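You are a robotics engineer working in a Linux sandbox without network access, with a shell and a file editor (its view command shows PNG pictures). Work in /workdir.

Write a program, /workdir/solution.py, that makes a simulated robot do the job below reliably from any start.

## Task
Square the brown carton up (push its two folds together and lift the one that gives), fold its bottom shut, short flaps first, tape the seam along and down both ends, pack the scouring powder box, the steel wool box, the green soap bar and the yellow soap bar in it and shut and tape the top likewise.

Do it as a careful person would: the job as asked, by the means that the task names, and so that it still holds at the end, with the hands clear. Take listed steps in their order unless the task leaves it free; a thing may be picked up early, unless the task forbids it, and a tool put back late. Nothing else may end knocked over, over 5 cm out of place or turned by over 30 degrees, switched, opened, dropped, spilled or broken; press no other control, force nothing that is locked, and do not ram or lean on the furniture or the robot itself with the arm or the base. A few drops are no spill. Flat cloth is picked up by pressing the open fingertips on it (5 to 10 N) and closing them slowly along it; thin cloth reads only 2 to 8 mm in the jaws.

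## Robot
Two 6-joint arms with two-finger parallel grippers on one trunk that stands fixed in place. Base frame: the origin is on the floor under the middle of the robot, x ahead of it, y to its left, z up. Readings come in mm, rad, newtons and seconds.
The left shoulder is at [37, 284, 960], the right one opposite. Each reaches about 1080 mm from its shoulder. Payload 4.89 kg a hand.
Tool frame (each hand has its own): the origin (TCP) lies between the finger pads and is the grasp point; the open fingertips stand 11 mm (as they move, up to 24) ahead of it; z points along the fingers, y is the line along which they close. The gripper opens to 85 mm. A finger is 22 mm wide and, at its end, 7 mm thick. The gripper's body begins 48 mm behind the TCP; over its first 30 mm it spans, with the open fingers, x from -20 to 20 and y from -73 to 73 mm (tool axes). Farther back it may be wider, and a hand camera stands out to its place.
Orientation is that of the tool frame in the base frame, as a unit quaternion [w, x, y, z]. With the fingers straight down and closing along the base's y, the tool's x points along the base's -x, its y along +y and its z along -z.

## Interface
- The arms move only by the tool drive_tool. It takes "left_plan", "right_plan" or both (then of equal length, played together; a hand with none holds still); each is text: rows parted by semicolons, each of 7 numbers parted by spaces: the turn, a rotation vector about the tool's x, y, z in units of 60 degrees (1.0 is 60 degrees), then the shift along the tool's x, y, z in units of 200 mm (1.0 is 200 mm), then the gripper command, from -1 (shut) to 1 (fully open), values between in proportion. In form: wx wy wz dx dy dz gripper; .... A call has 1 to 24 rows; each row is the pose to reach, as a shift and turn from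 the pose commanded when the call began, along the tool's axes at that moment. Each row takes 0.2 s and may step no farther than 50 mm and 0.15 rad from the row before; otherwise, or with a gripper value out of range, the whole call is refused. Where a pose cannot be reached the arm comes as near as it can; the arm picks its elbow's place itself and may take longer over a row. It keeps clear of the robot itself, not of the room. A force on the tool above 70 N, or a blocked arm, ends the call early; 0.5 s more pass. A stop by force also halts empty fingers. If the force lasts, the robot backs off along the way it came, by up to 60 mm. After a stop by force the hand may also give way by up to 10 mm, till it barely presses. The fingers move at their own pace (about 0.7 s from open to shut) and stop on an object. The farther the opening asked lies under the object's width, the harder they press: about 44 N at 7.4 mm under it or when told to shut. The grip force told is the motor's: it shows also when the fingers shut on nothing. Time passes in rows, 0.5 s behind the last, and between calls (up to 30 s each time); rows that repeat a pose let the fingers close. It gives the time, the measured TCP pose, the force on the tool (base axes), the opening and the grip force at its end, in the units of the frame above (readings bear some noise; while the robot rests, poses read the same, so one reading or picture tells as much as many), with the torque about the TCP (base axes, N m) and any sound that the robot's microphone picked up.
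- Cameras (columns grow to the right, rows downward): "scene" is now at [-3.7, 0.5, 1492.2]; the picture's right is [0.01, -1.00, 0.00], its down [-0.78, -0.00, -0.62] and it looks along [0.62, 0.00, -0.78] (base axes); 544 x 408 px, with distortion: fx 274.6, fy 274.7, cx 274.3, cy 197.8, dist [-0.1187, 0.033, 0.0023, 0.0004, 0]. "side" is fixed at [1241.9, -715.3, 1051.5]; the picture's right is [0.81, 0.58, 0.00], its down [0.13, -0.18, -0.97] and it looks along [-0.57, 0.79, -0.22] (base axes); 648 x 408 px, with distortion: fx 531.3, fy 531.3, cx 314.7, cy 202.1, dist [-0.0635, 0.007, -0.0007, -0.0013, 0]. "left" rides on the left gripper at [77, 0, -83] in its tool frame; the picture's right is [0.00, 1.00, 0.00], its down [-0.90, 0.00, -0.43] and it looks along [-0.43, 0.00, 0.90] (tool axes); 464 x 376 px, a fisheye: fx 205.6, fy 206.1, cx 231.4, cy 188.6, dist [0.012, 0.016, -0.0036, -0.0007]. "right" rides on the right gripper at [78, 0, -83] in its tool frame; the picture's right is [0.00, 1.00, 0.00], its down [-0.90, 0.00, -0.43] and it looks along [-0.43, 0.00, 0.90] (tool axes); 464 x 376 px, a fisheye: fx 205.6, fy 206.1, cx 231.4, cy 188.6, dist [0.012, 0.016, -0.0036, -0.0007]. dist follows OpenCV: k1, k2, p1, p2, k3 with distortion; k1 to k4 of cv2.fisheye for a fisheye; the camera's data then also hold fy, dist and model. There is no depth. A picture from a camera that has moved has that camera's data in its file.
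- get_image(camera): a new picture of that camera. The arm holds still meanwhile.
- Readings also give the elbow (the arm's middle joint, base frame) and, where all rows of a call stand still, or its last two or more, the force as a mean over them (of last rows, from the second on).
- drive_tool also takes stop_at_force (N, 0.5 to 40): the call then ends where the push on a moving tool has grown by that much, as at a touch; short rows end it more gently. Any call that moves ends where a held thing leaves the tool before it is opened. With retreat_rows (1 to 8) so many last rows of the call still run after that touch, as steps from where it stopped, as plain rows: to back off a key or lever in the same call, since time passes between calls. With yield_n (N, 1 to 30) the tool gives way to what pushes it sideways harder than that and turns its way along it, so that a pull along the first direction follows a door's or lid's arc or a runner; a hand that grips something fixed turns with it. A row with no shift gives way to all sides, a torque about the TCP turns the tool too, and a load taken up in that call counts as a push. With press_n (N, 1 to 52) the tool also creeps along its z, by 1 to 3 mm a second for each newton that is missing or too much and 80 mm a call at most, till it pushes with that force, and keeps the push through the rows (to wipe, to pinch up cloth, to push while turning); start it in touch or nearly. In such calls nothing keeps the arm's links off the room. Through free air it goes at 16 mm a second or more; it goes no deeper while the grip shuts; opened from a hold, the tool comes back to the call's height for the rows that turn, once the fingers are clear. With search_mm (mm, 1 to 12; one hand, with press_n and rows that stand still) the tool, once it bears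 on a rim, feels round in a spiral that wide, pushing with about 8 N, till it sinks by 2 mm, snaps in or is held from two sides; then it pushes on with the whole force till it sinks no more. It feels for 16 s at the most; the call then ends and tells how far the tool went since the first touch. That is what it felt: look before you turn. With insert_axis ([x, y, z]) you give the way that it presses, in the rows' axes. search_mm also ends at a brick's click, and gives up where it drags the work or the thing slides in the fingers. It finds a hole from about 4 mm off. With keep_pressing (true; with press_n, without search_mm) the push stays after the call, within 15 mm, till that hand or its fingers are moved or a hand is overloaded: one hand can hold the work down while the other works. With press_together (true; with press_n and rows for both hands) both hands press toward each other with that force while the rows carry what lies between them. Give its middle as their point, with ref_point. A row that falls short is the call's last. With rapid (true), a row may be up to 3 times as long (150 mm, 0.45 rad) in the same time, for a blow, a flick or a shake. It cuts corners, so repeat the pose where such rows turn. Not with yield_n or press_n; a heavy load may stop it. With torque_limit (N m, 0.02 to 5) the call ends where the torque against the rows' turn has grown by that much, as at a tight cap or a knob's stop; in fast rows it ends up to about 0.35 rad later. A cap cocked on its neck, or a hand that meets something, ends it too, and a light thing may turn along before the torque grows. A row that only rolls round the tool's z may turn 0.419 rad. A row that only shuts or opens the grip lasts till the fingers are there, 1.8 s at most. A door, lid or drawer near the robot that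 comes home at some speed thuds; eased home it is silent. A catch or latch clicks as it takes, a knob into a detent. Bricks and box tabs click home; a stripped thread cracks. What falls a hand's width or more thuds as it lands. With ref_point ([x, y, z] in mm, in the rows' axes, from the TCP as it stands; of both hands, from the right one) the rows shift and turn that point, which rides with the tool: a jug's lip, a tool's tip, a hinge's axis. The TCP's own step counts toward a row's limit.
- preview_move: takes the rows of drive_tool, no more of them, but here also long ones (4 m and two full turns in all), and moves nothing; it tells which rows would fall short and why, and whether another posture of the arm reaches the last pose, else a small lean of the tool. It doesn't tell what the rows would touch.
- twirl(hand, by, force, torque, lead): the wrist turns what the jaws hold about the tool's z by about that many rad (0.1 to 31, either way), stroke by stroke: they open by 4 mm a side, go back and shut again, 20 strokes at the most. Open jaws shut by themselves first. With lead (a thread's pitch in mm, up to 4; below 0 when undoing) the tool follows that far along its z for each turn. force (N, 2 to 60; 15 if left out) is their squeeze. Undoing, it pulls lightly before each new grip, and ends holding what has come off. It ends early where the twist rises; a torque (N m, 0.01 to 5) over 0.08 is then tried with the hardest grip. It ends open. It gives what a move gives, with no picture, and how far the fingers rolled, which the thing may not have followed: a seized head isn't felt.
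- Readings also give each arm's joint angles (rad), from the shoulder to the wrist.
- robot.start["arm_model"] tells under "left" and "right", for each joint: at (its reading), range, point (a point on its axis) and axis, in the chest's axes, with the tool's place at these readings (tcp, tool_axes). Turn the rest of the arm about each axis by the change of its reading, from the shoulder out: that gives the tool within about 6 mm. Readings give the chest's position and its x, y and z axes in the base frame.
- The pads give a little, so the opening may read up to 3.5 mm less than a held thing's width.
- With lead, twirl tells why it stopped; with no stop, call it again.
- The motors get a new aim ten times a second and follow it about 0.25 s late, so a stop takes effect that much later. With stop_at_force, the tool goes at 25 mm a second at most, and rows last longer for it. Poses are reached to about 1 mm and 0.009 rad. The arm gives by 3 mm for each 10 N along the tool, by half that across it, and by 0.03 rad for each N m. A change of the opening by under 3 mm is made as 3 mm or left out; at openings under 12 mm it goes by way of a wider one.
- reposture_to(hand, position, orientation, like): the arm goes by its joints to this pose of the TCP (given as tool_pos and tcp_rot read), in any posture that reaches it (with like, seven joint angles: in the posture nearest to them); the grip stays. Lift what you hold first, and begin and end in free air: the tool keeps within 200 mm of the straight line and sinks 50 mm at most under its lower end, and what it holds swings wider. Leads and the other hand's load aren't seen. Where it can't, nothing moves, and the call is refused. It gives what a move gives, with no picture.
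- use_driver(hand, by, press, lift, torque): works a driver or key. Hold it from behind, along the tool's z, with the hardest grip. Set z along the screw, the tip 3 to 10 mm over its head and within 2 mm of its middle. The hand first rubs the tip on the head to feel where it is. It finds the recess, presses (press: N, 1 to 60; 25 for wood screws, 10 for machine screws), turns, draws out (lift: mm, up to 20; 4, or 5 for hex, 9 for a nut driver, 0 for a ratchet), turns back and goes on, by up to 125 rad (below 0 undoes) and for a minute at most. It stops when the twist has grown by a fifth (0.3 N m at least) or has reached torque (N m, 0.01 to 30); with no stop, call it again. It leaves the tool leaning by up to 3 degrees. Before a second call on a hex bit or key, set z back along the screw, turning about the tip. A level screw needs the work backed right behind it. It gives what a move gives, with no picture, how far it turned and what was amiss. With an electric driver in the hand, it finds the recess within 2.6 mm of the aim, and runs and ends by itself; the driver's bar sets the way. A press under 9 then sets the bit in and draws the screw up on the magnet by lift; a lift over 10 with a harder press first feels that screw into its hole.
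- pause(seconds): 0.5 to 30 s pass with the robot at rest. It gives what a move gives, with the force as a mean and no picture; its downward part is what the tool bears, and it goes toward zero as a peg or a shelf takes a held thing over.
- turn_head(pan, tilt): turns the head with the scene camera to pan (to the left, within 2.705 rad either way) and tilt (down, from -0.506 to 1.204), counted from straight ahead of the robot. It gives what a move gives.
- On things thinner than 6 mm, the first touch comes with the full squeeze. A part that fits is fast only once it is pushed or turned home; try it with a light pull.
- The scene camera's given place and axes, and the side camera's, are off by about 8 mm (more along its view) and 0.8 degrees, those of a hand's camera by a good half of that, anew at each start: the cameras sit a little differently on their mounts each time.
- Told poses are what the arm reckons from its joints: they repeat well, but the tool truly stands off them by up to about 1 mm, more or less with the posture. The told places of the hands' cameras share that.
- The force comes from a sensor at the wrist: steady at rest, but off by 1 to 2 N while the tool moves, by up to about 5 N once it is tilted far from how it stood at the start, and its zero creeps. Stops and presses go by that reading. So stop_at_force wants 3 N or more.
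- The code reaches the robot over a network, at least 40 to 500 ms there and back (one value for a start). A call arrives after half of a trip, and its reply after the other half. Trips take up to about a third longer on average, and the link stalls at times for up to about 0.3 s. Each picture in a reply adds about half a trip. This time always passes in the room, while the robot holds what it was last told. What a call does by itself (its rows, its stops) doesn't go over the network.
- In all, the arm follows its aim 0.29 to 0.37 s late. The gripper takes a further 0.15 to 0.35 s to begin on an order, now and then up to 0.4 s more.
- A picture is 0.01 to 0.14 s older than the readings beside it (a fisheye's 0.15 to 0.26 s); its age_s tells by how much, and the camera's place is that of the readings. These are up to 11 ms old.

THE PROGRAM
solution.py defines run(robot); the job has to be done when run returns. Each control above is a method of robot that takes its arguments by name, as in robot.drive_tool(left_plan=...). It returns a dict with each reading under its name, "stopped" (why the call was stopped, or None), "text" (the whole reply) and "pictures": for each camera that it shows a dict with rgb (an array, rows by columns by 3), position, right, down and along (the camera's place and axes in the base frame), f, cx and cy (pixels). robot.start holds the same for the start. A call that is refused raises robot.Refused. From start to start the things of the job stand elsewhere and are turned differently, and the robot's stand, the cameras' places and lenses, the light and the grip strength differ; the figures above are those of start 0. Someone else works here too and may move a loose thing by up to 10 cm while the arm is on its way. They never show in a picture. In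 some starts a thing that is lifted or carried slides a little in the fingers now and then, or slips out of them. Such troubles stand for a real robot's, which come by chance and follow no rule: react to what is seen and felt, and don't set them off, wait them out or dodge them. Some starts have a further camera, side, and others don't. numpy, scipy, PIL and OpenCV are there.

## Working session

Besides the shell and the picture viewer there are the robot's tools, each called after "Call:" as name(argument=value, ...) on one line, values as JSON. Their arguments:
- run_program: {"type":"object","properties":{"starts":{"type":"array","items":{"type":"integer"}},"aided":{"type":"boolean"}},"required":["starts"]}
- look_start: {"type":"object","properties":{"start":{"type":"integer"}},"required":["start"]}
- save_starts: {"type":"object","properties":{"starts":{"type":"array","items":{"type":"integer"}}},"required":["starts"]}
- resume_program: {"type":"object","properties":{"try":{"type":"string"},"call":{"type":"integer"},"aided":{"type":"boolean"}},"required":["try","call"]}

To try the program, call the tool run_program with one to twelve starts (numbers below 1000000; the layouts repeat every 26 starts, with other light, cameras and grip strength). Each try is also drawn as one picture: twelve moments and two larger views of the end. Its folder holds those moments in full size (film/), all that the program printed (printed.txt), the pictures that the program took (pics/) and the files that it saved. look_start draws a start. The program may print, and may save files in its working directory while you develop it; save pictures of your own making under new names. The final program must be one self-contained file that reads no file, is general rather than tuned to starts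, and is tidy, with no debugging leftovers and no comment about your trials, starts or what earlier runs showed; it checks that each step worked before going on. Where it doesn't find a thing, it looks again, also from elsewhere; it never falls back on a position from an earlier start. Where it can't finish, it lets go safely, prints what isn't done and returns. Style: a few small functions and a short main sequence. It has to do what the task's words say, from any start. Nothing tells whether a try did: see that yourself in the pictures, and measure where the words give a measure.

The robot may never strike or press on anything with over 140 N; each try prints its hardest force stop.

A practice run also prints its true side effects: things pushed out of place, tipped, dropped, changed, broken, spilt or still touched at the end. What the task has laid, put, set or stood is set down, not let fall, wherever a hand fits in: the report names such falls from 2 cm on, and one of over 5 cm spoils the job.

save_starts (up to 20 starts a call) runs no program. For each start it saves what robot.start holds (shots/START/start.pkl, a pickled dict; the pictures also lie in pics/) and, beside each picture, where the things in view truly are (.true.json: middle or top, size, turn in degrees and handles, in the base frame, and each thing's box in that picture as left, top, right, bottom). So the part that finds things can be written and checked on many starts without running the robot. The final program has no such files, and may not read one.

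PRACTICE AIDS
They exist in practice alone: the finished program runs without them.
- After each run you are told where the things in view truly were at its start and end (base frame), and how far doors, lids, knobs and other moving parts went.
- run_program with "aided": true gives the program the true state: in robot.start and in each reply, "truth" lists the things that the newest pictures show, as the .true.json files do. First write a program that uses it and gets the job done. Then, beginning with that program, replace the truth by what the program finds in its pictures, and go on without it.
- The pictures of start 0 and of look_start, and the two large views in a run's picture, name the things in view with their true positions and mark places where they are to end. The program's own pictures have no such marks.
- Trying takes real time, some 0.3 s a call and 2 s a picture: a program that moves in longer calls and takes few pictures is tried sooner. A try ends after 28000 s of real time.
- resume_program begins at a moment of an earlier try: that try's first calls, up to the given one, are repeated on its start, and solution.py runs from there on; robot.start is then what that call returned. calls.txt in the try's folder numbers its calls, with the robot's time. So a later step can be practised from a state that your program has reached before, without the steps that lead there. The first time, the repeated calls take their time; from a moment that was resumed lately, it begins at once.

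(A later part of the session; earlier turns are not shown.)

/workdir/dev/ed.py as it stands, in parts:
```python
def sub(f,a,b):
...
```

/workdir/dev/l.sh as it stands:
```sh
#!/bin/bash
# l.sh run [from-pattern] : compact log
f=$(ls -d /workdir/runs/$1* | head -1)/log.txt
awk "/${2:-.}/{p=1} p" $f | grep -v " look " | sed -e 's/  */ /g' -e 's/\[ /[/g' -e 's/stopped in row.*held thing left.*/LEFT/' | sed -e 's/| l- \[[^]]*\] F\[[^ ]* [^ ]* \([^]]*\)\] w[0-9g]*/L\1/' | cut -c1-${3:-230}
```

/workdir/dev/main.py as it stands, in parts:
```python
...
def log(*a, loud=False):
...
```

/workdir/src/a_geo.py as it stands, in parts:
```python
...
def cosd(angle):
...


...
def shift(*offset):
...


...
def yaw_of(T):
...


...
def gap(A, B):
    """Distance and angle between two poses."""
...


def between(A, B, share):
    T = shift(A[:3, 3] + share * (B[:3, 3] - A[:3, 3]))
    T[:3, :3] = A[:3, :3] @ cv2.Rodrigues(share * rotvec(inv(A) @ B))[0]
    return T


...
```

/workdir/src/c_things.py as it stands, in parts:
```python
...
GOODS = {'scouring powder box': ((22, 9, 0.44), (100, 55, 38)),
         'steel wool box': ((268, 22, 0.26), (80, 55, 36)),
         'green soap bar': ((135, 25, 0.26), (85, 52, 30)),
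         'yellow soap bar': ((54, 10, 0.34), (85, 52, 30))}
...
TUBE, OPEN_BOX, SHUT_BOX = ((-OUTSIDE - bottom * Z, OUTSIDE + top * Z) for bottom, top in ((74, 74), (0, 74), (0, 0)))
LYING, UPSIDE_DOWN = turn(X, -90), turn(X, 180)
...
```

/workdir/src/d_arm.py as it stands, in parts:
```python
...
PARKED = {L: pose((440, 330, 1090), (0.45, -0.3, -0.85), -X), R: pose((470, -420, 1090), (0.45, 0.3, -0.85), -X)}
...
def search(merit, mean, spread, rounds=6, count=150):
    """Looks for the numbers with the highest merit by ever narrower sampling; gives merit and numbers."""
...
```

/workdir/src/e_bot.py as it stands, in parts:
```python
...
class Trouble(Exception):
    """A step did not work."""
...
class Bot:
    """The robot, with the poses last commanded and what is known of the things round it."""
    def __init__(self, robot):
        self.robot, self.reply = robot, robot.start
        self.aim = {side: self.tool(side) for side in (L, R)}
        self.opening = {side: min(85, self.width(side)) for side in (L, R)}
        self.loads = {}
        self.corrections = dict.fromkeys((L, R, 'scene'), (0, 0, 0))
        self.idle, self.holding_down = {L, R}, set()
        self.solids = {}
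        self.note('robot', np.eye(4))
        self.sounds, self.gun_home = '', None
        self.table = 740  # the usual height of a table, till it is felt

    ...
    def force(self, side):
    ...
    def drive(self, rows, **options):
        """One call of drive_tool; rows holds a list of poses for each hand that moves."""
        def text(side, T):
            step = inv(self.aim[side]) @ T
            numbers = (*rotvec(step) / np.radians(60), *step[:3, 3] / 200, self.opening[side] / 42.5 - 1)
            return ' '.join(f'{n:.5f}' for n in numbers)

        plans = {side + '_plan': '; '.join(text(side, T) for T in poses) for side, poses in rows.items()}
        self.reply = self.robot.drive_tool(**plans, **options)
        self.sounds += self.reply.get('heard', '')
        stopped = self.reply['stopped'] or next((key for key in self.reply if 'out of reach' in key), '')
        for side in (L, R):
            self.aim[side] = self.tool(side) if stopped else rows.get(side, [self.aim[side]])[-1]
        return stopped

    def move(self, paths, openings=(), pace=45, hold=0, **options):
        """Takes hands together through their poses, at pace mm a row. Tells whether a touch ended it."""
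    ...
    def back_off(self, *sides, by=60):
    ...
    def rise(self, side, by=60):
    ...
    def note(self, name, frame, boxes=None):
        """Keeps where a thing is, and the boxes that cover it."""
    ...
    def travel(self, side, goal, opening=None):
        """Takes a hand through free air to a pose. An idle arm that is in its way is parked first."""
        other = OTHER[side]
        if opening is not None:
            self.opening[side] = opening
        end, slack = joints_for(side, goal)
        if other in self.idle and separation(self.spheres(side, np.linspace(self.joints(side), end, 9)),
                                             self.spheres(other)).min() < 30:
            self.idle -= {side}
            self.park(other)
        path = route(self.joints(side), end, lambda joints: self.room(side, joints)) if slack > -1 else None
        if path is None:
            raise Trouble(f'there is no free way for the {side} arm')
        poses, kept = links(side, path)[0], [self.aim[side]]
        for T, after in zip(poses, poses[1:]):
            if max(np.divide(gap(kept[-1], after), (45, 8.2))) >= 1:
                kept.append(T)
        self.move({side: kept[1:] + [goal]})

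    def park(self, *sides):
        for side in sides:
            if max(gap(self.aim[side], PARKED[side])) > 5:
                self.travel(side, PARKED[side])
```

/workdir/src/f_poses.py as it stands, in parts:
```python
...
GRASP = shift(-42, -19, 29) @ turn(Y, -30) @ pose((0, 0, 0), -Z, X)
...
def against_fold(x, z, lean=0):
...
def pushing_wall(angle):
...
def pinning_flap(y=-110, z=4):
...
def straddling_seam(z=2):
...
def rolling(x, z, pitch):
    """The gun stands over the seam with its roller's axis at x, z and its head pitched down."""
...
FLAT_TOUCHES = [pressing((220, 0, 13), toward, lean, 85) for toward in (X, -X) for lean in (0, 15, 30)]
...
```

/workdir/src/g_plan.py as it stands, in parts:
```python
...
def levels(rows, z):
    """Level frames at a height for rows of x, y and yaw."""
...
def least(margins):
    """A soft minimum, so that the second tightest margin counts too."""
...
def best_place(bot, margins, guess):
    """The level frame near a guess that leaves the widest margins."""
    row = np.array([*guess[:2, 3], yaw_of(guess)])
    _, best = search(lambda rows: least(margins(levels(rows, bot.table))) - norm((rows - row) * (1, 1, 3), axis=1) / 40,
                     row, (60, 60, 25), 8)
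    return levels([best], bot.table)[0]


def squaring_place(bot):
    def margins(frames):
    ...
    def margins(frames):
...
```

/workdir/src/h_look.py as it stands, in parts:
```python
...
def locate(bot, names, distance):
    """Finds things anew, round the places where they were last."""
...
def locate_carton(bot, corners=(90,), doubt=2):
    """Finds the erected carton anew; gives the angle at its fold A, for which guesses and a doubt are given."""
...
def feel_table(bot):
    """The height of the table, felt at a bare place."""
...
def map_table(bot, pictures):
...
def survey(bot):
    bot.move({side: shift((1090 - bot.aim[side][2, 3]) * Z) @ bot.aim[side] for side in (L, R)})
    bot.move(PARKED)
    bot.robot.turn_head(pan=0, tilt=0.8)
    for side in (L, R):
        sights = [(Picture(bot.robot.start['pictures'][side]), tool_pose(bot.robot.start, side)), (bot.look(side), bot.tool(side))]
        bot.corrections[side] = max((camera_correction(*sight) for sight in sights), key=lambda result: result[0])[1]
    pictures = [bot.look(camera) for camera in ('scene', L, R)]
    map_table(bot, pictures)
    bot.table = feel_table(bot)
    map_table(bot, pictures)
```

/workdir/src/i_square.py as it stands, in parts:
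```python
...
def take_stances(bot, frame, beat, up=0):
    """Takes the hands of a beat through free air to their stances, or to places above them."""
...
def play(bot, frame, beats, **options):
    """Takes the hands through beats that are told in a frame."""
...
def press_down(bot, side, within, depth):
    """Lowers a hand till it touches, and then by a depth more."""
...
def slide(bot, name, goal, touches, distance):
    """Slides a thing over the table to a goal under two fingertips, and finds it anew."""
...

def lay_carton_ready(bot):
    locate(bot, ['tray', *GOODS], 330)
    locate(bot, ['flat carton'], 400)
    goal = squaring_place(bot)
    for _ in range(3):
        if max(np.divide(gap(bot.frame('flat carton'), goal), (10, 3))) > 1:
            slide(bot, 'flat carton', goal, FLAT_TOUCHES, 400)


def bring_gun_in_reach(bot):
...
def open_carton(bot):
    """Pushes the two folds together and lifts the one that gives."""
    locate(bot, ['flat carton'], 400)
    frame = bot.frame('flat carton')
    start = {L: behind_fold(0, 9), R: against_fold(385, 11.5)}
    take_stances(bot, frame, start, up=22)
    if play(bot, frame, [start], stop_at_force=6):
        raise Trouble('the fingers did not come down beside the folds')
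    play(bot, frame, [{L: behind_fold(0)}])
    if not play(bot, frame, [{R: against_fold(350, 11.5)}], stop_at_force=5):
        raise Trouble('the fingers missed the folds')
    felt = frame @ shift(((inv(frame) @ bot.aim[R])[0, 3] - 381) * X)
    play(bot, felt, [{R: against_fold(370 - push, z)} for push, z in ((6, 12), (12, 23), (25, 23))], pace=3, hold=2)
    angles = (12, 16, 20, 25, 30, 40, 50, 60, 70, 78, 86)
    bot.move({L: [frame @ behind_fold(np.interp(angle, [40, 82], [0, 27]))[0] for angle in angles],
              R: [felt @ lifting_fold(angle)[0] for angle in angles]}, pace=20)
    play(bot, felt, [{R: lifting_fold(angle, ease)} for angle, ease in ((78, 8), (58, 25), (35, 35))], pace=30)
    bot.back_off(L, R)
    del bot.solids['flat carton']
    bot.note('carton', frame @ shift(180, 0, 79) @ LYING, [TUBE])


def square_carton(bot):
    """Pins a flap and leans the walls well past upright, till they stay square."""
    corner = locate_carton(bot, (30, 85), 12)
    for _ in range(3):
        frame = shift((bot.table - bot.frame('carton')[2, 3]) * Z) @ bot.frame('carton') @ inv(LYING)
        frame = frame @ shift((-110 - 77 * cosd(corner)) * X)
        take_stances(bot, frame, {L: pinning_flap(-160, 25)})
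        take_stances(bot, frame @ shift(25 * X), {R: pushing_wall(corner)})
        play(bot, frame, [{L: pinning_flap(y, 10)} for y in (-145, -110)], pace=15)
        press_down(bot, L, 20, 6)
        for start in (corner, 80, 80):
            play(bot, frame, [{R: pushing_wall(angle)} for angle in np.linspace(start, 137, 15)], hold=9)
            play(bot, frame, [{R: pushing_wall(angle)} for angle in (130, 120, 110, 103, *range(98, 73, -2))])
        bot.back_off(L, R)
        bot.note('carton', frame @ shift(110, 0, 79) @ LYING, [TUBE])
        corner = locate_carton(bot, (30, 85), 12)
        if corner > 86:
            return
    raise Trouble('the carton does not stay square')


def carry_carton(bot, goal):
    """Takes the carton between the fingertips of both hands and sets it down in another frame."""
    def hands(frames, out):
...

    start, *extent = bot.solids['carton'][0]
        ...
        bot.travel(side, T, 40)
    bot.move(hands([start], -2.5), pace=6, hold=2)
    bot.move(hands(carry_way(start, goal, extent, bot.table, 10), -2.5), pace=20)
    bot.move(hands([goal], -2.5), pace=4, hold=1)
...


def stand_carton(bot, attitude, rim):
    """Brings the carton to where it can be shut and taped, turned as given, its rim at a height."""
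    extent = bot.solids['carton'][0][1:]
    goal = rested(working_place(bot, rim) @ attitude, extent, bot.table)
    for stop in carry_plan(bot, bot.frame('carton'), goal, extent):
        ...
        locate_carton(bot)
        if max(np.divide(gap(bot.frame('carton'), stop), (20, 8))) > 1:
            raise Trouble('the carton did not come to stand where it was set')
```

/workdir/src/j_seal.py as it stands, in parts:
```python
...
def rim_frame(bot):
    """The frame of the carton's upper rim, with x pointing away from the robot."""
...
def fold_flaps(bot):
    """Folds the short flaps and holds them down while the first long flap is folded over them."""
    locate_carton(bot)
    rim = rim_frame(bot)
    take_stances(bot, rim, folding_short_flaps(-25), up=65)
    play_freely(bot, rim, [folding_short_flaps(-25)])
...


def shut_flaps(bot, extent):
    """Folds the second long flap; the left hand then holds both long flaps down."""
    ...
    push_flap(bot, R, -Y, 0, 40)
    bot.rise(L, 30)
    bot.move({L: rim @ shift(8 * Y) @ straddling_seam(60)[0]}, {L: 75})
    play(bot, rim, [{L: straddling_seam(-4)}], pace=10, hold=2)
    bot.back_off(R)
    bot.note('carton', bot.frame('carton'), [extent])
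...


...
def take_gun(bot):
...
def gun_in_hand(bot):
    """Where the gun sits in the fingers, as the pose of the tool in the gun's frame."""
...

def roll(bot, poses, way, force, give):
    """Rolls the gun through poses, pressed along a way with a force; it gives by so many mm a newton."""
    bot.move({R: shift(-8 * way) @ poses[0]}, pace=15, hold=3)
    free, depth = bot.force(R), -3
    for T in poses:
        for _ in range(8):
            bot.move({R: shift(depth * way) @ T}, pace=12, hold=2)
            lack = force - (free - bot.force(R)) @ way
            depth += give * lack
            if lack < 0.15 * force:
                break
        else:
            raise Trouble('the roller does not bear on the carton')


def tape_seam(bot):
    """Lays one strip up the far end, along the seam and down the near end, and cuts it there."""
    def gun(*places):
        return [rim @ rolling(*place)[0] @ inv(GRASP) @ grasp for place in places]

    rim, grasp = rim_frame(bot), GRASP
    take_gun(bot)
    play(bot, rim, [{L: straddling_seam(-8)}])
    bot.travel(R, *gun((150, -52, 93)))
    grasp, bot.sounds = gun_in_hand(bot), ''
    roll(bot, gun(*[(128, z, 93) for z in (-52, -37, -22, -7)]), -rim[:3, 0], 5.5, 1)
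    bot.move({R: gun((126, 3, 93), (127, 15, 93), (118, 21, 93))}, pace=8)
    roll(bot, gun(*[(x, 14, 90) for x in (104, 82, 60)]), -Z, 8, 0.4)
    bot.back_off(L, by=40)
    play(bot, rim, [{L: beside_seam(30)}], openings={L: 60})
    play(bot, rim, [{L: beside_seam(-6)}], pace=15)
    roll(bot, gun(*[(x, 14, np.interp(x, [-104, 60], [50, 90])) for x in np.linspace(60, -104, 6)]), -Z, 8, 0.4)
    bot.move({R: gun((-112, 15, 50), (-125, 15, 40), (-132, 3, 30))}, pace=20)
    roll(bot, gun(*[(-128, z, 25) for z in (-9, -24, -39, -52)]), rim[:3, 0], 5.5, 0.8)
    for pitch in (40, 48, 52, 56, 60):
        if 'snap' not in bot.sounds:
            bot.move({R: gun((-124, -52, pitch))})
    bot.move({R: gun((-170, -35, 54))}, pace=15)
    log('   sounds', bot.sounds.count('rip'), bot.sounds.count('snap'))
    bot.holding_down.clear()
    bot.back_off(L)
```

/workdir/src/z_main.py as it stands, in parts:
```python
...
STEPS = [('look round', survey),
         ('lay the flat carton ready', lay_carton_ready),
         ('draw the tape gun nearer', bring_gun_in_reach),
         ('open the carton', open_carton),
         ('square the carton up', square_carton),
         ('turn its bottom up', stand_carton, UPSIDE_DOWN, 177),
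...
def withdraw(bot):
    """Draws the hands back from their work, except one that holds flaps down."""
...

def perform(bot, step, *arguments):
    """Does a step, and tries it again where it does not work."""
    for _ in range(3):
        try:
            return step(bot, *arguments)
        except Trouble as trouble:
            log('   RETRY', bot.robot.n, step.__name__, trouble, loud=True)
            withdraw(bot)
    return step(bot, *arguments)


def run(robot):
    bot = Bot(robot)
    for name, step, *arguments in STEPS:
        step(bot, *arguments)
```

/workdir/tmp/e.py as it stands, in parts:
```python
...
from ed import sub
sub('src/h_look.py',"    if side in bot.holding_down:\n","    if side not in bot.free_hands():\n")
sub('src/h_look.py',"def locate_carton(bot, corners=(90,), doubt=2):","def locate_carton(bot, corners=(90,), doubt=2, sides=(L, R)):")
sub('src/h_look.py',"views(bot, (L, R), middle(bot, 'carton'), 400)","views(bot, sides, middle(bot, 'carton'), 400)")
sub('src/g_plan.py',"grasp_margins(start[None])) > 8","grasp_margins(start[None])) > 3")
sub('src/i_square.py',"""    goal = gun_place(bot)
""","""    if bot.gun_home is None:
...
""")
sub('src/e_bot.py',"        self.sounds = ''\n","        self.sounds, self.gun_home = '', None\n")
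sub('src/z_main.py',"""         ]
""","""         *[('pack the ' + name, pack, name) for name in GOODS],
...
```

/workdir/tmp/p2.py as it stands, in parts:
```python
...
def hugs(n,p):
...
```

View /workdir/tmp/a.png

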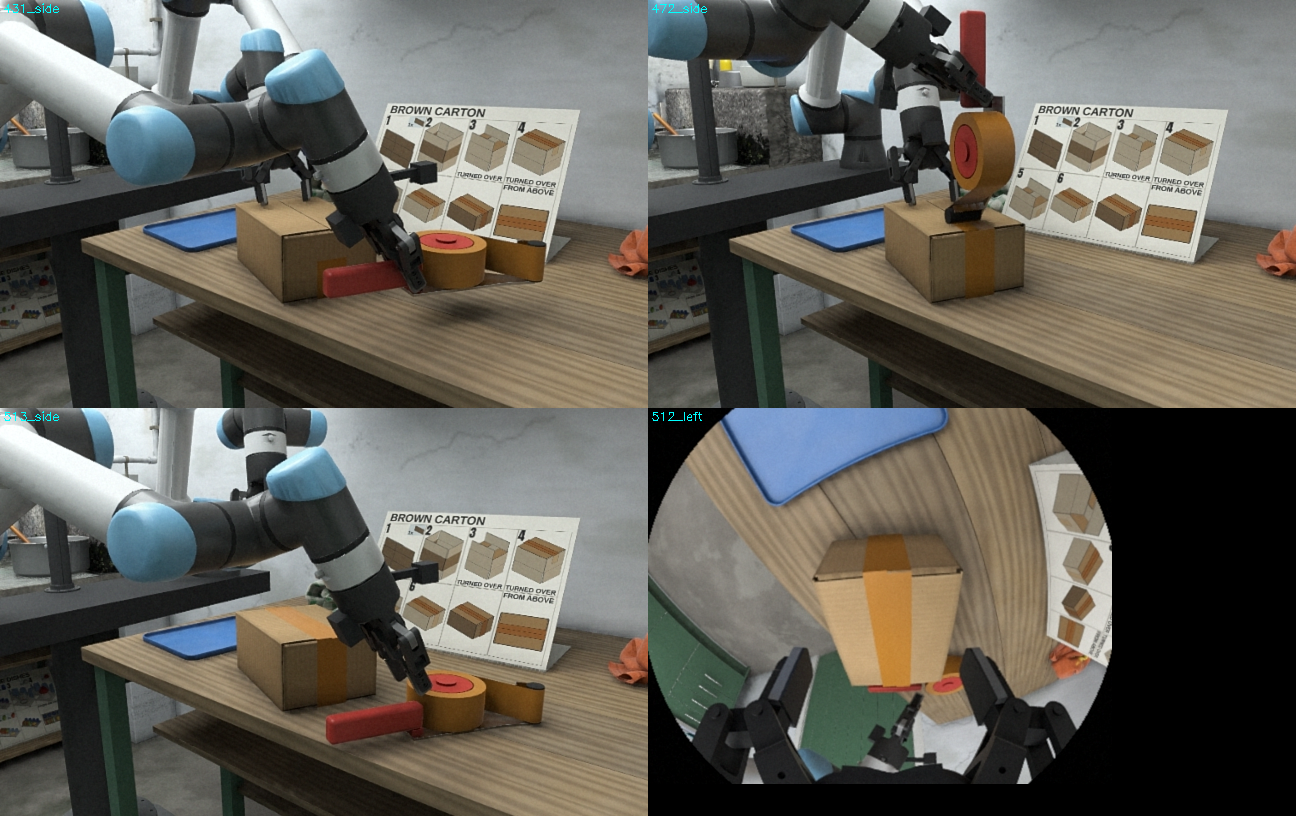

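```bash
cd /workdir
python3 - <<'E'
exec(open('/workdir/dev/ed.py').read())
sub('src/a_geo.py','''def between(A, B, share):''','''def close(A, B, distance, angle):
    return max(np.divide(gap(A, B), (distance, angle))) < 1


def between(A, B, share):''')
sub('src/e_bot.py',"if max(np.divide(gap(kept[-1], after), (45, 8.2))) >= 1:","if not close(kept[-1], after, 45, 8.2):")
sub('src/e_bot.py',"if max(gap(self.aim[side], PARKED[side])) > 5:","if not close(self.aim[side], PARKED[side], 5, 5):")
sub('src/e_bot.py',"self.sounds, self.gun_home = '', None","self.sounds, self.gun_home, self.failures = '', None, 0")
sub('src/g_plan.py','''    """The level frame near a guess that leaves the widest margins."""
    row = np.array([*guess[:2, 3], yaw_of(guess)])
    _, best = search(lambda rows: least(margins(levels(rows, bot.table))) - norm((rows - row) * (1, 1, 3), axis=1) / 40,
                     row, (60, 60, 25), 8)
    return levels([best], bot.table)[0]
''','''    """The level frame near a guess that leaves the widest margins; the guess itself if that is nearly as good."""
    def merit(rows):
        return least(margins(levels(rows, bot.table))) - norm((rows - row) * (1, 1, 3), axis=1) / 40

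    row = np.array([*guess[:2, 3], yaw_of(guess)])
    highest, best = search(merit, row, (60, 60, 25), 8)
    return levels([best if highest > merit(row[None])[0] + 4 else row], bot.table)[0]
''')
sub('src/i_square.py','''def lay_carton_ready(bot):
    locate(bot, ['tray', *GOODS], 330)
    locate(bot, ['flat carton'], 400)
    goal = squaring_place(bot)
    for _ in range(3):
        if max(np.divide(gap(bot.frame('flat carton'), goal), (10, 3))) > 1:
            slide(bot, 'flat carton', goal, FLAT_TOUCHES, 400)
''','''def lay_carton_ready(bot):
    locate(bot, ['flat carton'], 400)
    goal = squaring_place(bot)
    for _ in range(4):
        if close(bot.frame('flat carton'), goal, 10, 3):
            return
        slide(bot, 'flat carton', goal, FLAT_TOUCHES, 400)
    raise Trouble('the flat carton does not slide to its place')
''')
sub('src/i_square.py','''    locate(bot, ['flat carton'], 400)
    frame = bot.frame('flat carton')
''','''    lay_carton_ready(bot)
    frame, push = bot.frame('flat carton'), 25 + 6 * bot.failures
''')
sub('src/i_square.py',"against_fold(370 - push, z)} for push, z in ((6, 12), (12, 23), (25, 23))]","against_fold(370 - by, z)} for by, z in ((6, 12), (12, 23), (push, 23))]")
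s=open('src/i_square.py').read()
a=s.index('def square_carton'); b=s.index('def carry_carton')
s=s[:a]+'''def measure_corner(bot):
    """The angle at fold A of the opened carton, and that fold's frame."""
    corner = locate_carton(bot, (6, 30, 85), 12)
    frame = shift((bot.table - bot.frame('carton')[2, 3]) * Z) @ bot.frame('carton') @ inv(LYING)
    frame = frame @ shift((-110 - 77 * cosd(corner)) * X)
    if corner < 15:
        del bot.solids['carton']
        bot.note('flat carton', frame)
        raise Trouble('the carton still lies flat')
    return corner, frame


def overbend_walls(bot, corner, frame):
    """Pins a flap and leans the walls well past upright, since they spring back."""
    take_stances(bot, frame, {L: pinning_flap(-160, 25)})
    take_stances(bot, frame @ shift(25 * X), {R: pushing_wall(corner)})
    play(bot, frame, [{L: pinning_flap(y, 10)} for y in (-145, -110)], pace=15)
    press_down(bot, L, 20, 6)
    for start in (corner, 80, 80):
        play(bot, frame, [{R: pushing_wall(angle)} for angle in np.linspace(start, 137, 15)], hold=9)
        play(bot, frame, [{R: pushing_wall(angle)} for angle in (130, 120, 110, 103, *range(98, 73, -2))])
    bot.back_off(L, R)
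    bot.note('carton', frame @ shift(110, 0, 79) @ LYING, [TUBE])


def square_carton(bot):
    if 'flat carton' in bot.solids:
        open_carton(bot)
    for _ in range(3):
        corner, frame = measure_corner(bot)
        if corner > 86 - bot.failures:
            return
        overbend_walls(bot, corner, frame)
    raise Trouble('the carton does not stay square')


'''+s[b:]
open('src/i_square.py','w').write(s)
sub('src/i_square.py','''    bot.move(hands([start], -2.5), pace=6, hold=2)
''','''    free = bot.force(L) - bot.force(R)
    bot.move(hands([start], -2.5), pace=6, hold=2)
    log('   hug %.0f squeeze %.1f' % (margin, (bot.force(L) - bot.force(R) - free) @ start[:3, :3] @ hugs[L][0] / 2))
    if (bot.force(L) - bot.force(R) - free) @ start[:3, :3] @ hugs[L][0] < 5:
        raise Trouble('the carton is not between the hands')
''')
sub('src/i_square.py','''    extent = bot.solids['carton'][0][1:]
    goal =''','''    locate_carton(bot)
    extent = bot.solids['carton'][0][1:]
    goal =''')
sub('src/i_square.py',"if max(np.divide(gap(bot.frame('carton'), stop), (20, 8))) > 1:","if not close(bot.frame('carton'), stop, 20, 8):")
sub('src/h_look.py','''    bot.table = feel_table(bot)
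    map_table(bot, pictures)
''','''    bot.table = feel_table(bot)
    map_table(bot, pictures)
    locate(bot, ['tray', *GOODS], 330)
''')
sub('src/j_seal.py','''def shut_flaps(bot, extent):''','''def hold_flaps(bot, stance, depth):
    """The left hand presses the long flaps down in a stance; where it stands otherwise, it steps over."""
    rim, (above, opening) = rim_frame(bot), stance(55)
    if not close(bot.aim[L], rim @ stance(0)[0], 25, 10):
        bot.rise(L, 30)
        bot.move({L: rim @ shift(8 * Y) @ above}, {L: opening})
    play(bot, rim, [{L: stance(-depth)}], pace=12, hold=1)


def shut_flaps(bot, extent):''')
sub('src/j_seal.py','''    bot.rise(L, 30)
    bot.move({L: rim @ shift(8 * Y) @ straddling_seam(60)[0]}, {L: 75})
    play(bot, rim, [{L: straddling_seam(-4)}], pace=10, hold=2)
''','''    hold_flaps(bot, straddling_seam, 4)
''')
s=open('src/j_seal.py').read()
a=s.index('def roll(')
s=s[:a]+'''def roll(bot, poses, way, force, give):
    """Rolls the gun through poses, pressed along a way with a force; it gives by so many mm a newton."""
    bot.move({R: shift(-8 * way) @ poses[0]}, pace=15, hold=3)
    free, depth, bot.sounds = bot.force(R), -3, ''
    for T in poses:
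        for _ in range(8):
            bot.move({R: shift(depth * way) @ T}, pace=12, hold=2)
            lack = force + 0.7 * bot.failures - (free - bot.force(R)) @ way
            depth += give * lack
            if lack < 0.15 * force:
                break
        else:
            raise Trouble('the roller does not bear on the carton')
    log('   rolled', bot.sounds, 'depth %.1f' % depth)
    if not bot.failures and bot.sounds.count('rip') < 0.5 * len(poses):
        raise Trouble('no tape comes off the roll')


def tape_seam(bot):
    """Lays one strip up the far end, along the seam and down the near end, and cuts it there."""
    def gun(*places):
        return [rim @ rolling(*place)[0] @ inv(GRASP) @ grasp for place in places]

    rim, grasp = rim_frame(bot), GRASP
    take_gun(bot)
    hold_flaps(bot, straddling_seam, 7)
    bot.travel(R, *gun((150, -43, 93)))
    grasp = gun_in_hand(bot)
    roll(bot, gun(*[(128, z, 93) for z in (-43, -31, -19, -7)]), -rim[:3, 0], 5.5, 1)
    bot.move({R: gun((126, 3, 93), (127, 15, 93), (118, 21, 93))}, pace=8)
    roll(bot, gun(*[(x, 14, 90) for x in (104, 82, 60)]), -Z, 8, 0.4)
    hold_flaps(bot, beside_seam, 6)
    roll(bot, gun(*[(x, 14, np.interp(x, [-104, 60], [50, 90])) for x in np.linspace(60, -104, 6)]), -Z, 8, 0.4)
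    bot.move({R: gun((-112, 15, 50), (-125, 15, 40), (-132, 3, 30))}, pace=20)
    roll(bot, gun(*[(-128, z, 25) for z in (-7, -19, -31, -42)]), rim[:3, 0], 5.5, 0.8)
    for pitch in (40, 48, 52, 56, 60):
        if not bot.sounds.endswith('snap'):
            bot.move({R: gun((-124, -39, pitch))}, pace=6)
    bot.move({R: gun((-170, -30, 54))}, pace=15)
    log('   cut', bot.sounds)
    bot.holding_down.clear()
    bot.back_off(L)


'''
open('src/j_seal.py','w').write(s)
s=open('src/z_main.py').read()
s=s.replace("         ('open the carton', open_carton),\n","")
a=s.index('def perform(')
s=s[:a]+'''def perform(bot, step, *arguments):
    """Does a step, and tries it again where it does not work."""
    for bot.failures in range(4):
        try:
            return step(bot, *arguments)
        except Trouble as trouble:
            log('   RETRY', bot.robot.n, step.__name__, trouble, loud=True)
            if bot.failures == 3:
                raise
            withdraw(bot)


def let_go(bot):
    bot.holding_down.clear()
    with contextlib.suppress(Trouble):
        withdraw(bot)
        bot.park(L, R)


def run(robot):
    bot = Bot(robot)
    for done, (_, *step) in enumerate(STEPS):
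        try:
            perform(bot, *step)
        except Trouble as trouble:
            let_go(bot)
            print(f'Stopped, since {trouble}. Not done:', '; '.join(name for name, *_ in STEPS[done:]))
            return
    print('The carton is packed and taped shut.')
'''
open('src/z_main.py','w').write(s)
sub('src/e_bot.py','''        self.reply = self.robot.drive_tool(**plans, **options)
''','''        try:
            self.reply = self.robot.drive_tool(**plans, **options)
        except self.robot.Refused as refusal:
            raise Trouble(f'a move was refused ({refusal})') from refusal
''')
E
./mk.py
```

```text
(no output)
```

Call:
run_program(starts=[9,6,1], aided=true)

```text
start 9: the program ran to its end; ended at 1187 s after 434 calls; force stops 0; side effects: none; picture: runs/052_start9/film.png
truly, at the start (base frame, mm): brown carton middle [837.0, -180.0, 745.0], turned -119.0 degrees; scouring powder box middle [899.0, 143.0, 766.0], turned -88.0 degrees; brown carton inside top [798.0, -158.0, 822.0], turned -119.0 degrees; steel wool box middle [905.0, 43.0, 765.0], turned -84.0 degrees; green soap bar middle [776.0, 136.0, 762.0], turned -85.0 degrees; yellow soap bar middle [781.0, 36.0, 762.0], turned -90.0 degrees; brown carton back bottom flap middle [686.0, -267.0, 754.0], turned to 0.0 degrees (shut 90.0, open 0.0); brown carton right bottom flap middle [672.0, -300.0, 747.0], turned to -0.0 degrees (shut 90.0, open 0.0); brown carton back wall middle [764.0, -311.0, 754.0], turned to 178.0 degrees (shut 90.0, open 0.0); brown carton front bottom flap middle [759.0, -136.0, 745.0], turned to 0.0 degrees (shut 90.0, open 0.0); brown carton back top flap middle [841.0, -354.0, 754.0], turned to 0.0 degrees (shut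 90.0, open 0.0); brown carton left bottom flap middle [780.0, -108.0, 751.0], turned to 0.0 degrees (shut 90.0, open 0.0); brown carton left wall middle [854.0, -149.0, 751.0], turned to 2.0 degrees (shut 90.0, open 0.0)
truly, at the end (base frame, mm): brown carton middle [797.0, -64.0, 795.0], turned -14.0 degrees; scouring powder box middle [828.0, -155.0, 769.0], turned -104.0 degrees; brown carton inside top [778.0, -138.0, 751.0], turned -14.0 degrees; steel wool box middle [830.0, -155.0, 806.0], turned -104.0 degrees; green soap bar middle [726.0, -124.0, 765.0], turned 76.0 degrees; yellow soap bar middle [728.0, -126.0, 795.0], turned -104.0 degrees
truly, parts that move: brown carton back bottom flap turns from 90 (shut) to 0 (open) degrees: 0 at the start, -0.5 to 90.3 on the way, 90 at the end; brown carton right bottom flap turns from 90 (shut) to 0 (open) degrees: -0 at the start, -0.8 to 94 on the way, 89.7 at the end; brown carton back wall turns from 90 (shut) to 0 (open) degrees: 178 at the start, 45 to 178 on the way, 87.7 at the end; brown carton front bottom flap turns from 90 (shut) to 0 (open) degrees: 0 at the start, -0.4 to 90.4 on the way, 90 at the end; brown carton back top flap turns from 90 (shut) to 0 (open) degrees: 0 at the start, -0.6 to 90.3 on the way, 90.2 at the end; brown carton left bottom flap turns from 90 (shut) to 0 (open) degrees: 0 at the start, 0 to 93.4 on the way, 89.7 at the end; brown carton left wall turns from 90 (shut) to 0 (open) degrees: 2 at the start, 2 to 135 on the way, 92.3 at the end; brown carton left top flap turns from 90 (shut) to 0 (open) degrees: 0 at the start, 0 to 95.7 on the way, 89.9 at the end
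   RETRY 321 fold_flaps a hand met something where it should move freely
ALL DONE t=1187

start 6: the program ran to its end; ended at 314 s after 120 calls; force stops 0; side effects: none; picture: runs/052_start6/film.png
truly, at the start (base frame, mm): brown carton middle [711.0, -17.0, 743.0], turned -1.0 degrees; scouring powder box middle [423.0, 109.0, 765.0], turned -4.0 degrees; brown carton inside top [710.0, -62.0, 820.0], turned -1.0 degrees; steel wool box middle [523.0, 104.0, 764.0], turned 0.0 degrees; green soap bar middle [417.0, -15.0, 761.0], turned -1.0 degrees; yellow soap bar middle [517.0, -20.0, 761.0], turned -6.0 degrees; brown carton left bottom flap middle [674.0, -101.0, 750.0], turned to 0.0 degrees (shut 90.0, open 0.0); brown carton front bottom flap middle [709.0, -106.0, 743.0], turned to 0.0 degrees (shut 90.0, open 0.0); checked towel middle [542.0, 427.0, 767.0], its own corners [[455.0, 474.0, 743.0], [550.0, 416.0, 742.0], [641.0, 377.0, 743.0], [522.0, 514.0, 743.0]], 23% lying open; carton leaflet middle [904.0, 352.0, 874.0], turned -7.0 degrees; brown carton left top flap middle [678.0, 69.0, 750.0], turned to 0.0 degrees (shut 90.0, open 0.0); brown carton front top flap middle [713.0, 72.0, 743.0], turned to 0.0 degrees (shut 90.0, open 0.0); brown carton back bottom flap middle [859.0, -109.0, 753.0], turned to 0.0 degrees (shut 90.0, open 0.0); brown carton left wall middle [676.0, -16.0, 750.0], turned to 2.0 degrees (shut 90.0, open 0.0); brown carton right bottom flap middle [894.0, -106.0, 746.0], turned to -0.0 degrees (shut 90.0, open 0.0); blue tray middle [470.0, 44.0, 748.0], turned -3.0 degrees
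truly, at the end (base frame, mm): brown carton middle [747.0, -3.0, 743.0], turned -69.0 degrees; scouring powder box middle [423.0, 109.0, 765.0], turned -4.0 degrees; brown carton inside top [705.0, -19.0, 820.0], turned -69.0 degrees; steel wool box middle [523.0, 104.0, 764.0], turned 0.0 degrees; green soap bar middle [417.0, -15.0, 761.0], turned -1.0 degrees; yellow soap bar middle [517.0, -20.0, 761.0], turned -6.0 degrees; brown carton left bottom flap middle [651.0, 11.0, 786.0], turned to 0.0 degrees (shut 90.0, open 0.0); checked towel middle [542.0, 427.0, 767.0], its own corners [[455.0, 474.0, 743.0], [550.0, 416.0, 742.0], [641.0, 377.0, 743.0], [522.0, 514.0, 743.0]], 23% lying open; brown carton back bottom flap middle [710.0, -154.0, 826.0], turned to 0.4 degrees (shut 90.0, open 0.0); brown carton left wall middle [730.0, 41.0, 786.0], turned to 31.6 degrees (shut 90.0, open 0.0); blue tray middle [470.0, 44.0, 748.0], turned -3.0 degrees; brown carton front bottom flap middle [664.0, -35.0, 743.0], turned to 0.0 degrees (shut 90.0, open 0.0); brown carton back wall middle [793.0, -122.0, 826.0], turned to 148.4 degrees (shut 90.0, open 0.0); brown carton left top flap middle [809.0, 72.0, 786.0], turned to 0.0 degrees (shut 90.0, open 0.0); brown carton right bottom flap middle [731.0, -197.0, 783.0], turned to 0.0 degrees (shut 90.0, open 0.0); brown carton back top flap middle [876.0, -90.0, 826.0], turned to -0.0 degrees (shut 90.0, open 0.0)
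truly, parts that move: brown carton left bottom flap turns from 90 (shut) to 0 (open) degrees: 0 at the start, 0 to 0 on the way, 0 at the end; brown carton front bottom flap turns from 90 (shut) to 0 (open) degrees: 0 at the start, 0 to 0 on the way, 0 at the end; brown carton left top flap turns from 90 (shut) to 0 (open) degrees: 0 at the start, 0 to 0 on the way, 0 at the end; brown carton front top flap turns from 90 (shut) to 0 (open) degrees: 0 at the start, 0 to 0 on the way, 0 at the end; brown carton back bottom flap turns from 90 (shut) to 0 (open) degrees: 0 at the start, 0 to 0.5 on the way, 0.4 at the end; brown carton left wall turns from 90 (shut) to 0 (open) degrees: 2 at the start, 2 to 90.3 on the way, 31.6 at the end; brown carton right bottom flap turns from 90 (shut) to 0 (open) degrees: -0 at the start, -0.1 to -0 on the way, 0 at the end; brown carton back top flap turns from 90 (shut) to 0 (open) degrees: 0 at the start, 0 to 0 on the way, -0 at the end
   RETRY 69 square_carton the carton is not to be seen
   RETRY 86 square_carton the carton is not to be seen
   RETRY 103 square_carton the carton is not to be seen
   RETRY 120 square_carton the carton is not to be seen
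FAILED step 3 square the carton up call 120 the carton is not to be seen File "solution.py", line 1187, in measure_corner

start 1: the program ran to its end; ended at 247 s after 148 calls; force stops 0; side effects: none; picture: runs/052_start1/film.png
truly, at the start (base frame, mm): brown carton middle [791.0, -155.0, 735.0], turned -42.0 degrees; scouring powder box middle [678.0, 153.0, 757.0], turned -48.0 degrees; brown carton inside top [761.0, -188.0, 812.0], turned -42.0 degrees; steel wool box middle [746.0, 80.0, 756.0], turned -44.0 degrees; green soap bar middle [587.0, 68.0, 753.0], turned -45.0 degrees; yellow soap bar middle [656.0, -5.0, 753.0], turned -50.0 degrees; blue tray middle [667.0, 74.0, 740.0], turned -47.0 degrees; brown carton front bottom flap middle [731.0, -221.0, 735.0], turned to 0.0 degrees (shut 90.0, open 0.0); brown carton left bottom flap middle [708.0, -194.0, 742.0], turned to 0.0 degrees (shut 90.0, open 0.0); brown carton back bottom flap middle [843.0, -321.0, 744.0], turned to 0.0 degrees (shut 90.0, open 0.0); brown carton right bottom flap middle [872.0, -342.0, 738.0], turned to -0.0 degrees (shut 90.0, open 0.0); checked towel middle [949.0, 312.0, 759.0], its own corners [[906.0, 402.0, 734.0], [949.0, 298.0, 734.0], [998.0, 213.0, 734.0], [984.0, 394.0, 734.0]], 23% lying open; brown carton left wall middle [765.0, -131.0, 742.0], turned to 2.0 degrees (shut 90.0, open 0.0); brown carton back wall middle [902.0, -255.0, 744.0], turned to 178.0 degrees (shut 90.0, open 0.0); brown carton right wall middle [929.0, -279.0, 738.0], turned to 2.0 degrees (shut 90.0, open 0.0); brown carton left top flap middle [822.0, -68.0, 742.0], turned to 0.0 degrees (shut 90.0, open 0.0)
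truly, at the end (base frame, mm): brown carton middle [738.0, -184.0, 735.0], turned -81.0 degrees; scouring powder box middle [678.0, 154.0, 757.0], turned -48.0 degrees; brown carton inside top [694.0, -191.0, 812.0], turned -81.0 degrees; steel wool box middle [746.0, 81.0, 756.0], turned -44.0 degrees; green soap bar middle [587.0, 69.0, 753.0], turned -45.0 degrees; yellow soap bar middle [656.0, -4.0, 753.0], turned -50.0 degrees; blue tray middle [667.0, 75.0, 740.0], turned -47.0 degrees; brown carton back bottom flap middle [674.0, -346.0, 744.0], turned to 0.5 degrees (shut 90.0, open 0.0); brown carton back wall middle [761.0, -332.0, 744.0], turned to 178.0 degrees (shut 90.0, open 0.0); brown carton front bottom flap middle [650.0, -198.0, 736.0], turned to 0.5 degrees (shut 90.0, open 0.0); brown carton right bottom flap middle [683.0, -380.0, 738.0], turned to -0.1 degrees (shut 90.0, open 0.0); brown carton left bottom flap middle [649.0, -162.0, 742.0], turned to -0.1 degrees (shut 90.0, open 0.0); brown carton right wall middle [767.0, -367.0, 738.0], turned to 2.0 degrees (shut 90.0, open 0.0); brown carton left wall middle [733.0, -149.0, 742.0], turned to 2.0 degrees (shut 90.0, open 0.0); brown carton back top flap middle [849.0, -318.0, 744.0], turned to 0.0 degrees (shut 90.0, open 0.0); brown carton front top flap middle [826.0, -170.0, 735.0], turned to 0.0 degrees (shut 90.0, open 0.0)
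truly, parts that move: brown carton front bottom flap turns from 90 (shut) to 0 (open) degrees: 0 at the start, 0 to 0.5 on the way, 0.5 at the end; brown carton left bottom flap turns from 90 (shut) to 0 (open) degrees: 0 at the start, -0.1 to 0 on the way, -0.1 at the end; brown carton back bottom flap turns from 90 (shut) to 0 (open) degrees: 0 at the start, 0 to 0.6 on the way, 0.5 at the end; brown carton right bottom flap turns from 90 (shut) to 0 (open) degrees: -0 at the start, -0.2 to -0 on the way, -0.1 at the end; brown carton left wall turns from 90 (shut) to 0 (open) degrees: 2 at the start, 2 to 2 on the way, 2 at the end; brown carton back wall turns from 90 (shut) to 0 (open) degrees: 178 at the start, 178 to 178 on the way, 178 at the end; brown carton right wall turns from 90 (shut) to 0 (open) degrees: 2 at the start, 2 to 2 on the way, 2 at the end; brown carton left top flap turns from 90 (shut) to 0 (open) degrees: 0 at the start, 0 to 0 on the way, 0 at the end
   RETRY 47 lay_carton_ready the flat carton does not slide to its place
   RETRY 81 lay_carton_ready the flat carton does not slide to its place
   RETRY 114 lay_carton_ready the flat carton does not slide to its place
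   RETRY 148 lay_carton_ready the flat carton does not slide to its place
FAILED step 1 lay the flat carton ready call 148 the flat carton does not slide to its place File "solution.py", line 1527, in perform
```

```bash
cd /workdir; dev/l.sh 052_start1 "STEP 1" 150 | head -42; dev/l.sh 052_start6 "STEP 3" 130 | head -34
```

```text
STEP 1 lay the flat carton ready call 14 t=35
#15 t=39 | r9 [767 -227 1038] F[-0.2 0.6 -0.4] w85 
 find flat carton 0.68 (710 -82 -41.7) e(1 -0 0.3)
#17 t=42 | r8 [872 -227 776] F[0.3 -0.2 0. ] w85 
#18 t=44 | r1 [872 -227 759] F[0.5 0.1 1.4] w85 touch 
#19 t=45 | r1 [872 -227 759] F[-1.5 -0.8 9. ] w86 
#20 t=49 | r17 [756 -269 758] F[4.2 -4.2 8.3] w86 
#21 t=50 | r1 [753 -268 774] F[0.2 -0.7 -1.1] w85 
#22 t=54 | r17 [774 -227 1037] F[0.2 0.5 -0.1] w85 
 find flat carton 0.76 (755 -69 -79.6) e(1 -0 0.4)
#24 t=57 | r12 [795 -288 775] F[-0.2 0.4 0.6] w85 
#25 t=59 | r1 [794 -289 759] F[-0.1 0.2 0.6] w85 touch 
#26 t=60 | r1 [795 -289 758] F[-2.5 0. 9.6] w86 
#27 t=62 | r9 [753 -275 758] F[3.3 -1.8 7.3] w87g3 
#28 t=63 | r1 [751 -273 773] F[0. 0.8 0.1] w85 LEFT
#29 t=64 | r1 [751 -273 774] F[0.2 0.9 0.4] w85 
#30 t=66 | r8 [714 -269 1037] F[0.2 0.4 -0.2] w85 
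 find flat carton 0.76 (745 -72 -79.8) e(1 -0 0.2)
#32 t=70 | r12 [784 -291 775] F[0.2 0.5 0.6] w85 
#33 t=72 | r1 [784 -291 759] F[-0.3 1.1 2.4] w85 touch 
#34 t=72 | r1 [784 -292 758] F[-2.5 0.2 9.9] w86 
#35 t=75 | r9 [753 -275 758] F[3.2 -3. 7.7] w87 
#36 t=76 | r1 [751 -273 774] F[0.4 0.9 0.1] w85 LEFT
#37 t=77 | r1 [751 -273 774] F[0.1 0.9 -0.1] w85 
#38 t=79 | r8 [703 -271 1038] F[0.6 0.3 0. ] w85 
 find flat carton 0.76 (741 -74 -80.6) e(1 -1 0.4)
#40 t=82 | r12 [777 -294 776] F[-0.1 0.4 0.6] w85 
#41 t=84 | r1 [777 -294 759] F[-0.5 1.5 2.5] w85 touch 
#42 t=85 | r1 [777 -294 758] F[-2.3 0.1 9.6] w86 
#43 t=88 | r9 [752 -276 758] F[3.2 -3.8 8.2] w87 
#44 t=88 | r1 [751 -273 773] F[0.5 0.5 0. ] w85 LEFT
#45 t=89 | r1 [751 -273 774] F[0.2 0.6 0.1] w85 
#46 t=92 | r8 [696 -274 1037] F[0.7 0.5 -0.2] w85 
 find flat carton 0.76 (736 -75 -81.0) e(2 -1 -0.0)
 RETRY 47 lay_carton_ready the flat carton does not slide to its place
#48 t=93 | r1 [691 -275 1037] F[0.9 0.3 0.3] w85 
 find flat carton 0.76 (737 -75 -81.2) e(1 0 -0.2)
#50 t=97 | r12 [771 -295 775] F[-0.2 0.4 0.1] w85 
#51 t=99 | r1 [771 -295 759] F[-0.7 1. 2.9] w85 touch 
#52 t=100 | r1 [771 -295 758] F[-2.7 0.4 10.2] w86 
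#53 t=102 | r9 [751 -276 758] F[3.6 -2.6 7.5] w87g3 
#54 t=103 | r1 [749 -274 774] F[0.3 0.4 -0.2] w85 LEFT
STEP 3 square the carton up call 45 t=100
#46 t=102 | r1 [705 -108 1046] F[0. -0.7 1.2] w85 
 find flat carton 0.62 (708 98 -69.0) e(0 -3 1.0)
#48 t=106 | l9 [699 119 787] F[-0.1 -0.3 0.2] w40 
#49 t=110 | r12 [849 -272 787] F[0.3 0.3 0.9] w40 
#50 t=112 | l1 [699 119 765] F[0. -0.5 0.2] w40 | r1 [849 -272 765] F[0. 0.2 0.1] w40 
#51 t=113 | l1 [702 111 765] F[-0.4 0.4 0.2] w40 
#52 t=115 | r1 [842 -254 766] F[-0.2 -1.1 0.8] w40 touch 
#53 t=119 L4.7 | r15 [838 -243 778] F[12. -29.1 3. ] w40 
#54 t=123 | l17 [699 118 768] F[-0.7 0.8 -2. ] w40 | r17 [790 -120 909] F[-0.7 -0.3 2.9] w40 
#55 t=126 | r7 [842 -255 852] F[-0.8 -0.4 -0.1] w40 
#56 t=127 | l2 [690 144 822] F[0.1 -0.2 -0.1] w40 | r2 [838 -244 912] F[-0.6 -0.2 -0.1] w40 
#57 t=133 | l9 [709 -27 1119] F[-0.2 -0.5 -0.3] w85 
#59 t=137 | r13 [616 -147 1074] F[-0.9 1. 1.8] w85 
 carton 0.44 [771. -55. 780.5] corner 28.9 31.6 e [1. 7.5 -4. ] 
 carton 0.44 [771.5 -54.5 779.9] corner 28.4 31.6 e [1.5 8. -4.6] 
 carton 0.42 [772.7 -66.5 783.5] corner 31.4 31.6 e [2.7 -4. -1. ] 
 carton 0.44 [771.2 -55. 780.6] corner 28.9 31.6 e [1.2 7.5 -3.9] 
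 carton 0.44 [771.1 -54.8 780.1] corner 28.5 31.6 e [1.1 7.7 -4.4] 
 carton 0.27 [797.2 0.8 821. ] corner 84.8 31.6 e [27.2 63.3 36.5] 
#61 t=143 | l3 [647 41 1158] F[-0.2 -0.4 0.5] w85 
#63 t=146 | r5 [745 -190 1176] F[0.6 -0.1 1.9] w85 
 carton 0.40 [768. -54.6 779.8] corner 28.3 31.6 e [-2. 7.9 -4.7] 
 carton 0.41 [772.2 -67.5 783.8] corner 31.6 31.6 e [2.2 -5. -0.7] 
 carton 0.34 [769.7 -62.8 795.4] corner 42.2 31.6 e [-0.3 -0.3 10.9] 
 carton 0.40 [771.7 -67.2 783.6] corner 31.4 31.6 e [1.7 -4.7 -0.9] 
 carton 0.40 [771.9 -67.5 782.8] corner 30.8 31.6 e [1.9 -5. -1.7] 
 carton 0.34 [770. -62.5 795.7] corner 42.4 31.6 e [-0. -0. 11.2] 
#65 t=151 | l1 [675 70 1157] F[-0.3 -0.5 -0.4] w85 
#67 t=157 | l9 [440 330 1089] F[0.2 -0.7 0.9] w85 
#68 t=160 | r7 [545 3 1112] F[-1.9 0.4 0.5] w85 
 carton 0.47 [785.7 -69.3 770.8] corner 21.1 31.6 e [15.7 -6.8 -13.7] 
 carton 0.47 [785.2 -69.3 771.2] corner 21.4 31.6 e [15.2 -6.8 -13.3] 
 carton 0.31 [772.4 -61.5 798.4] corner 45.2 31.6 e [2.4 1. 13.9] 
```

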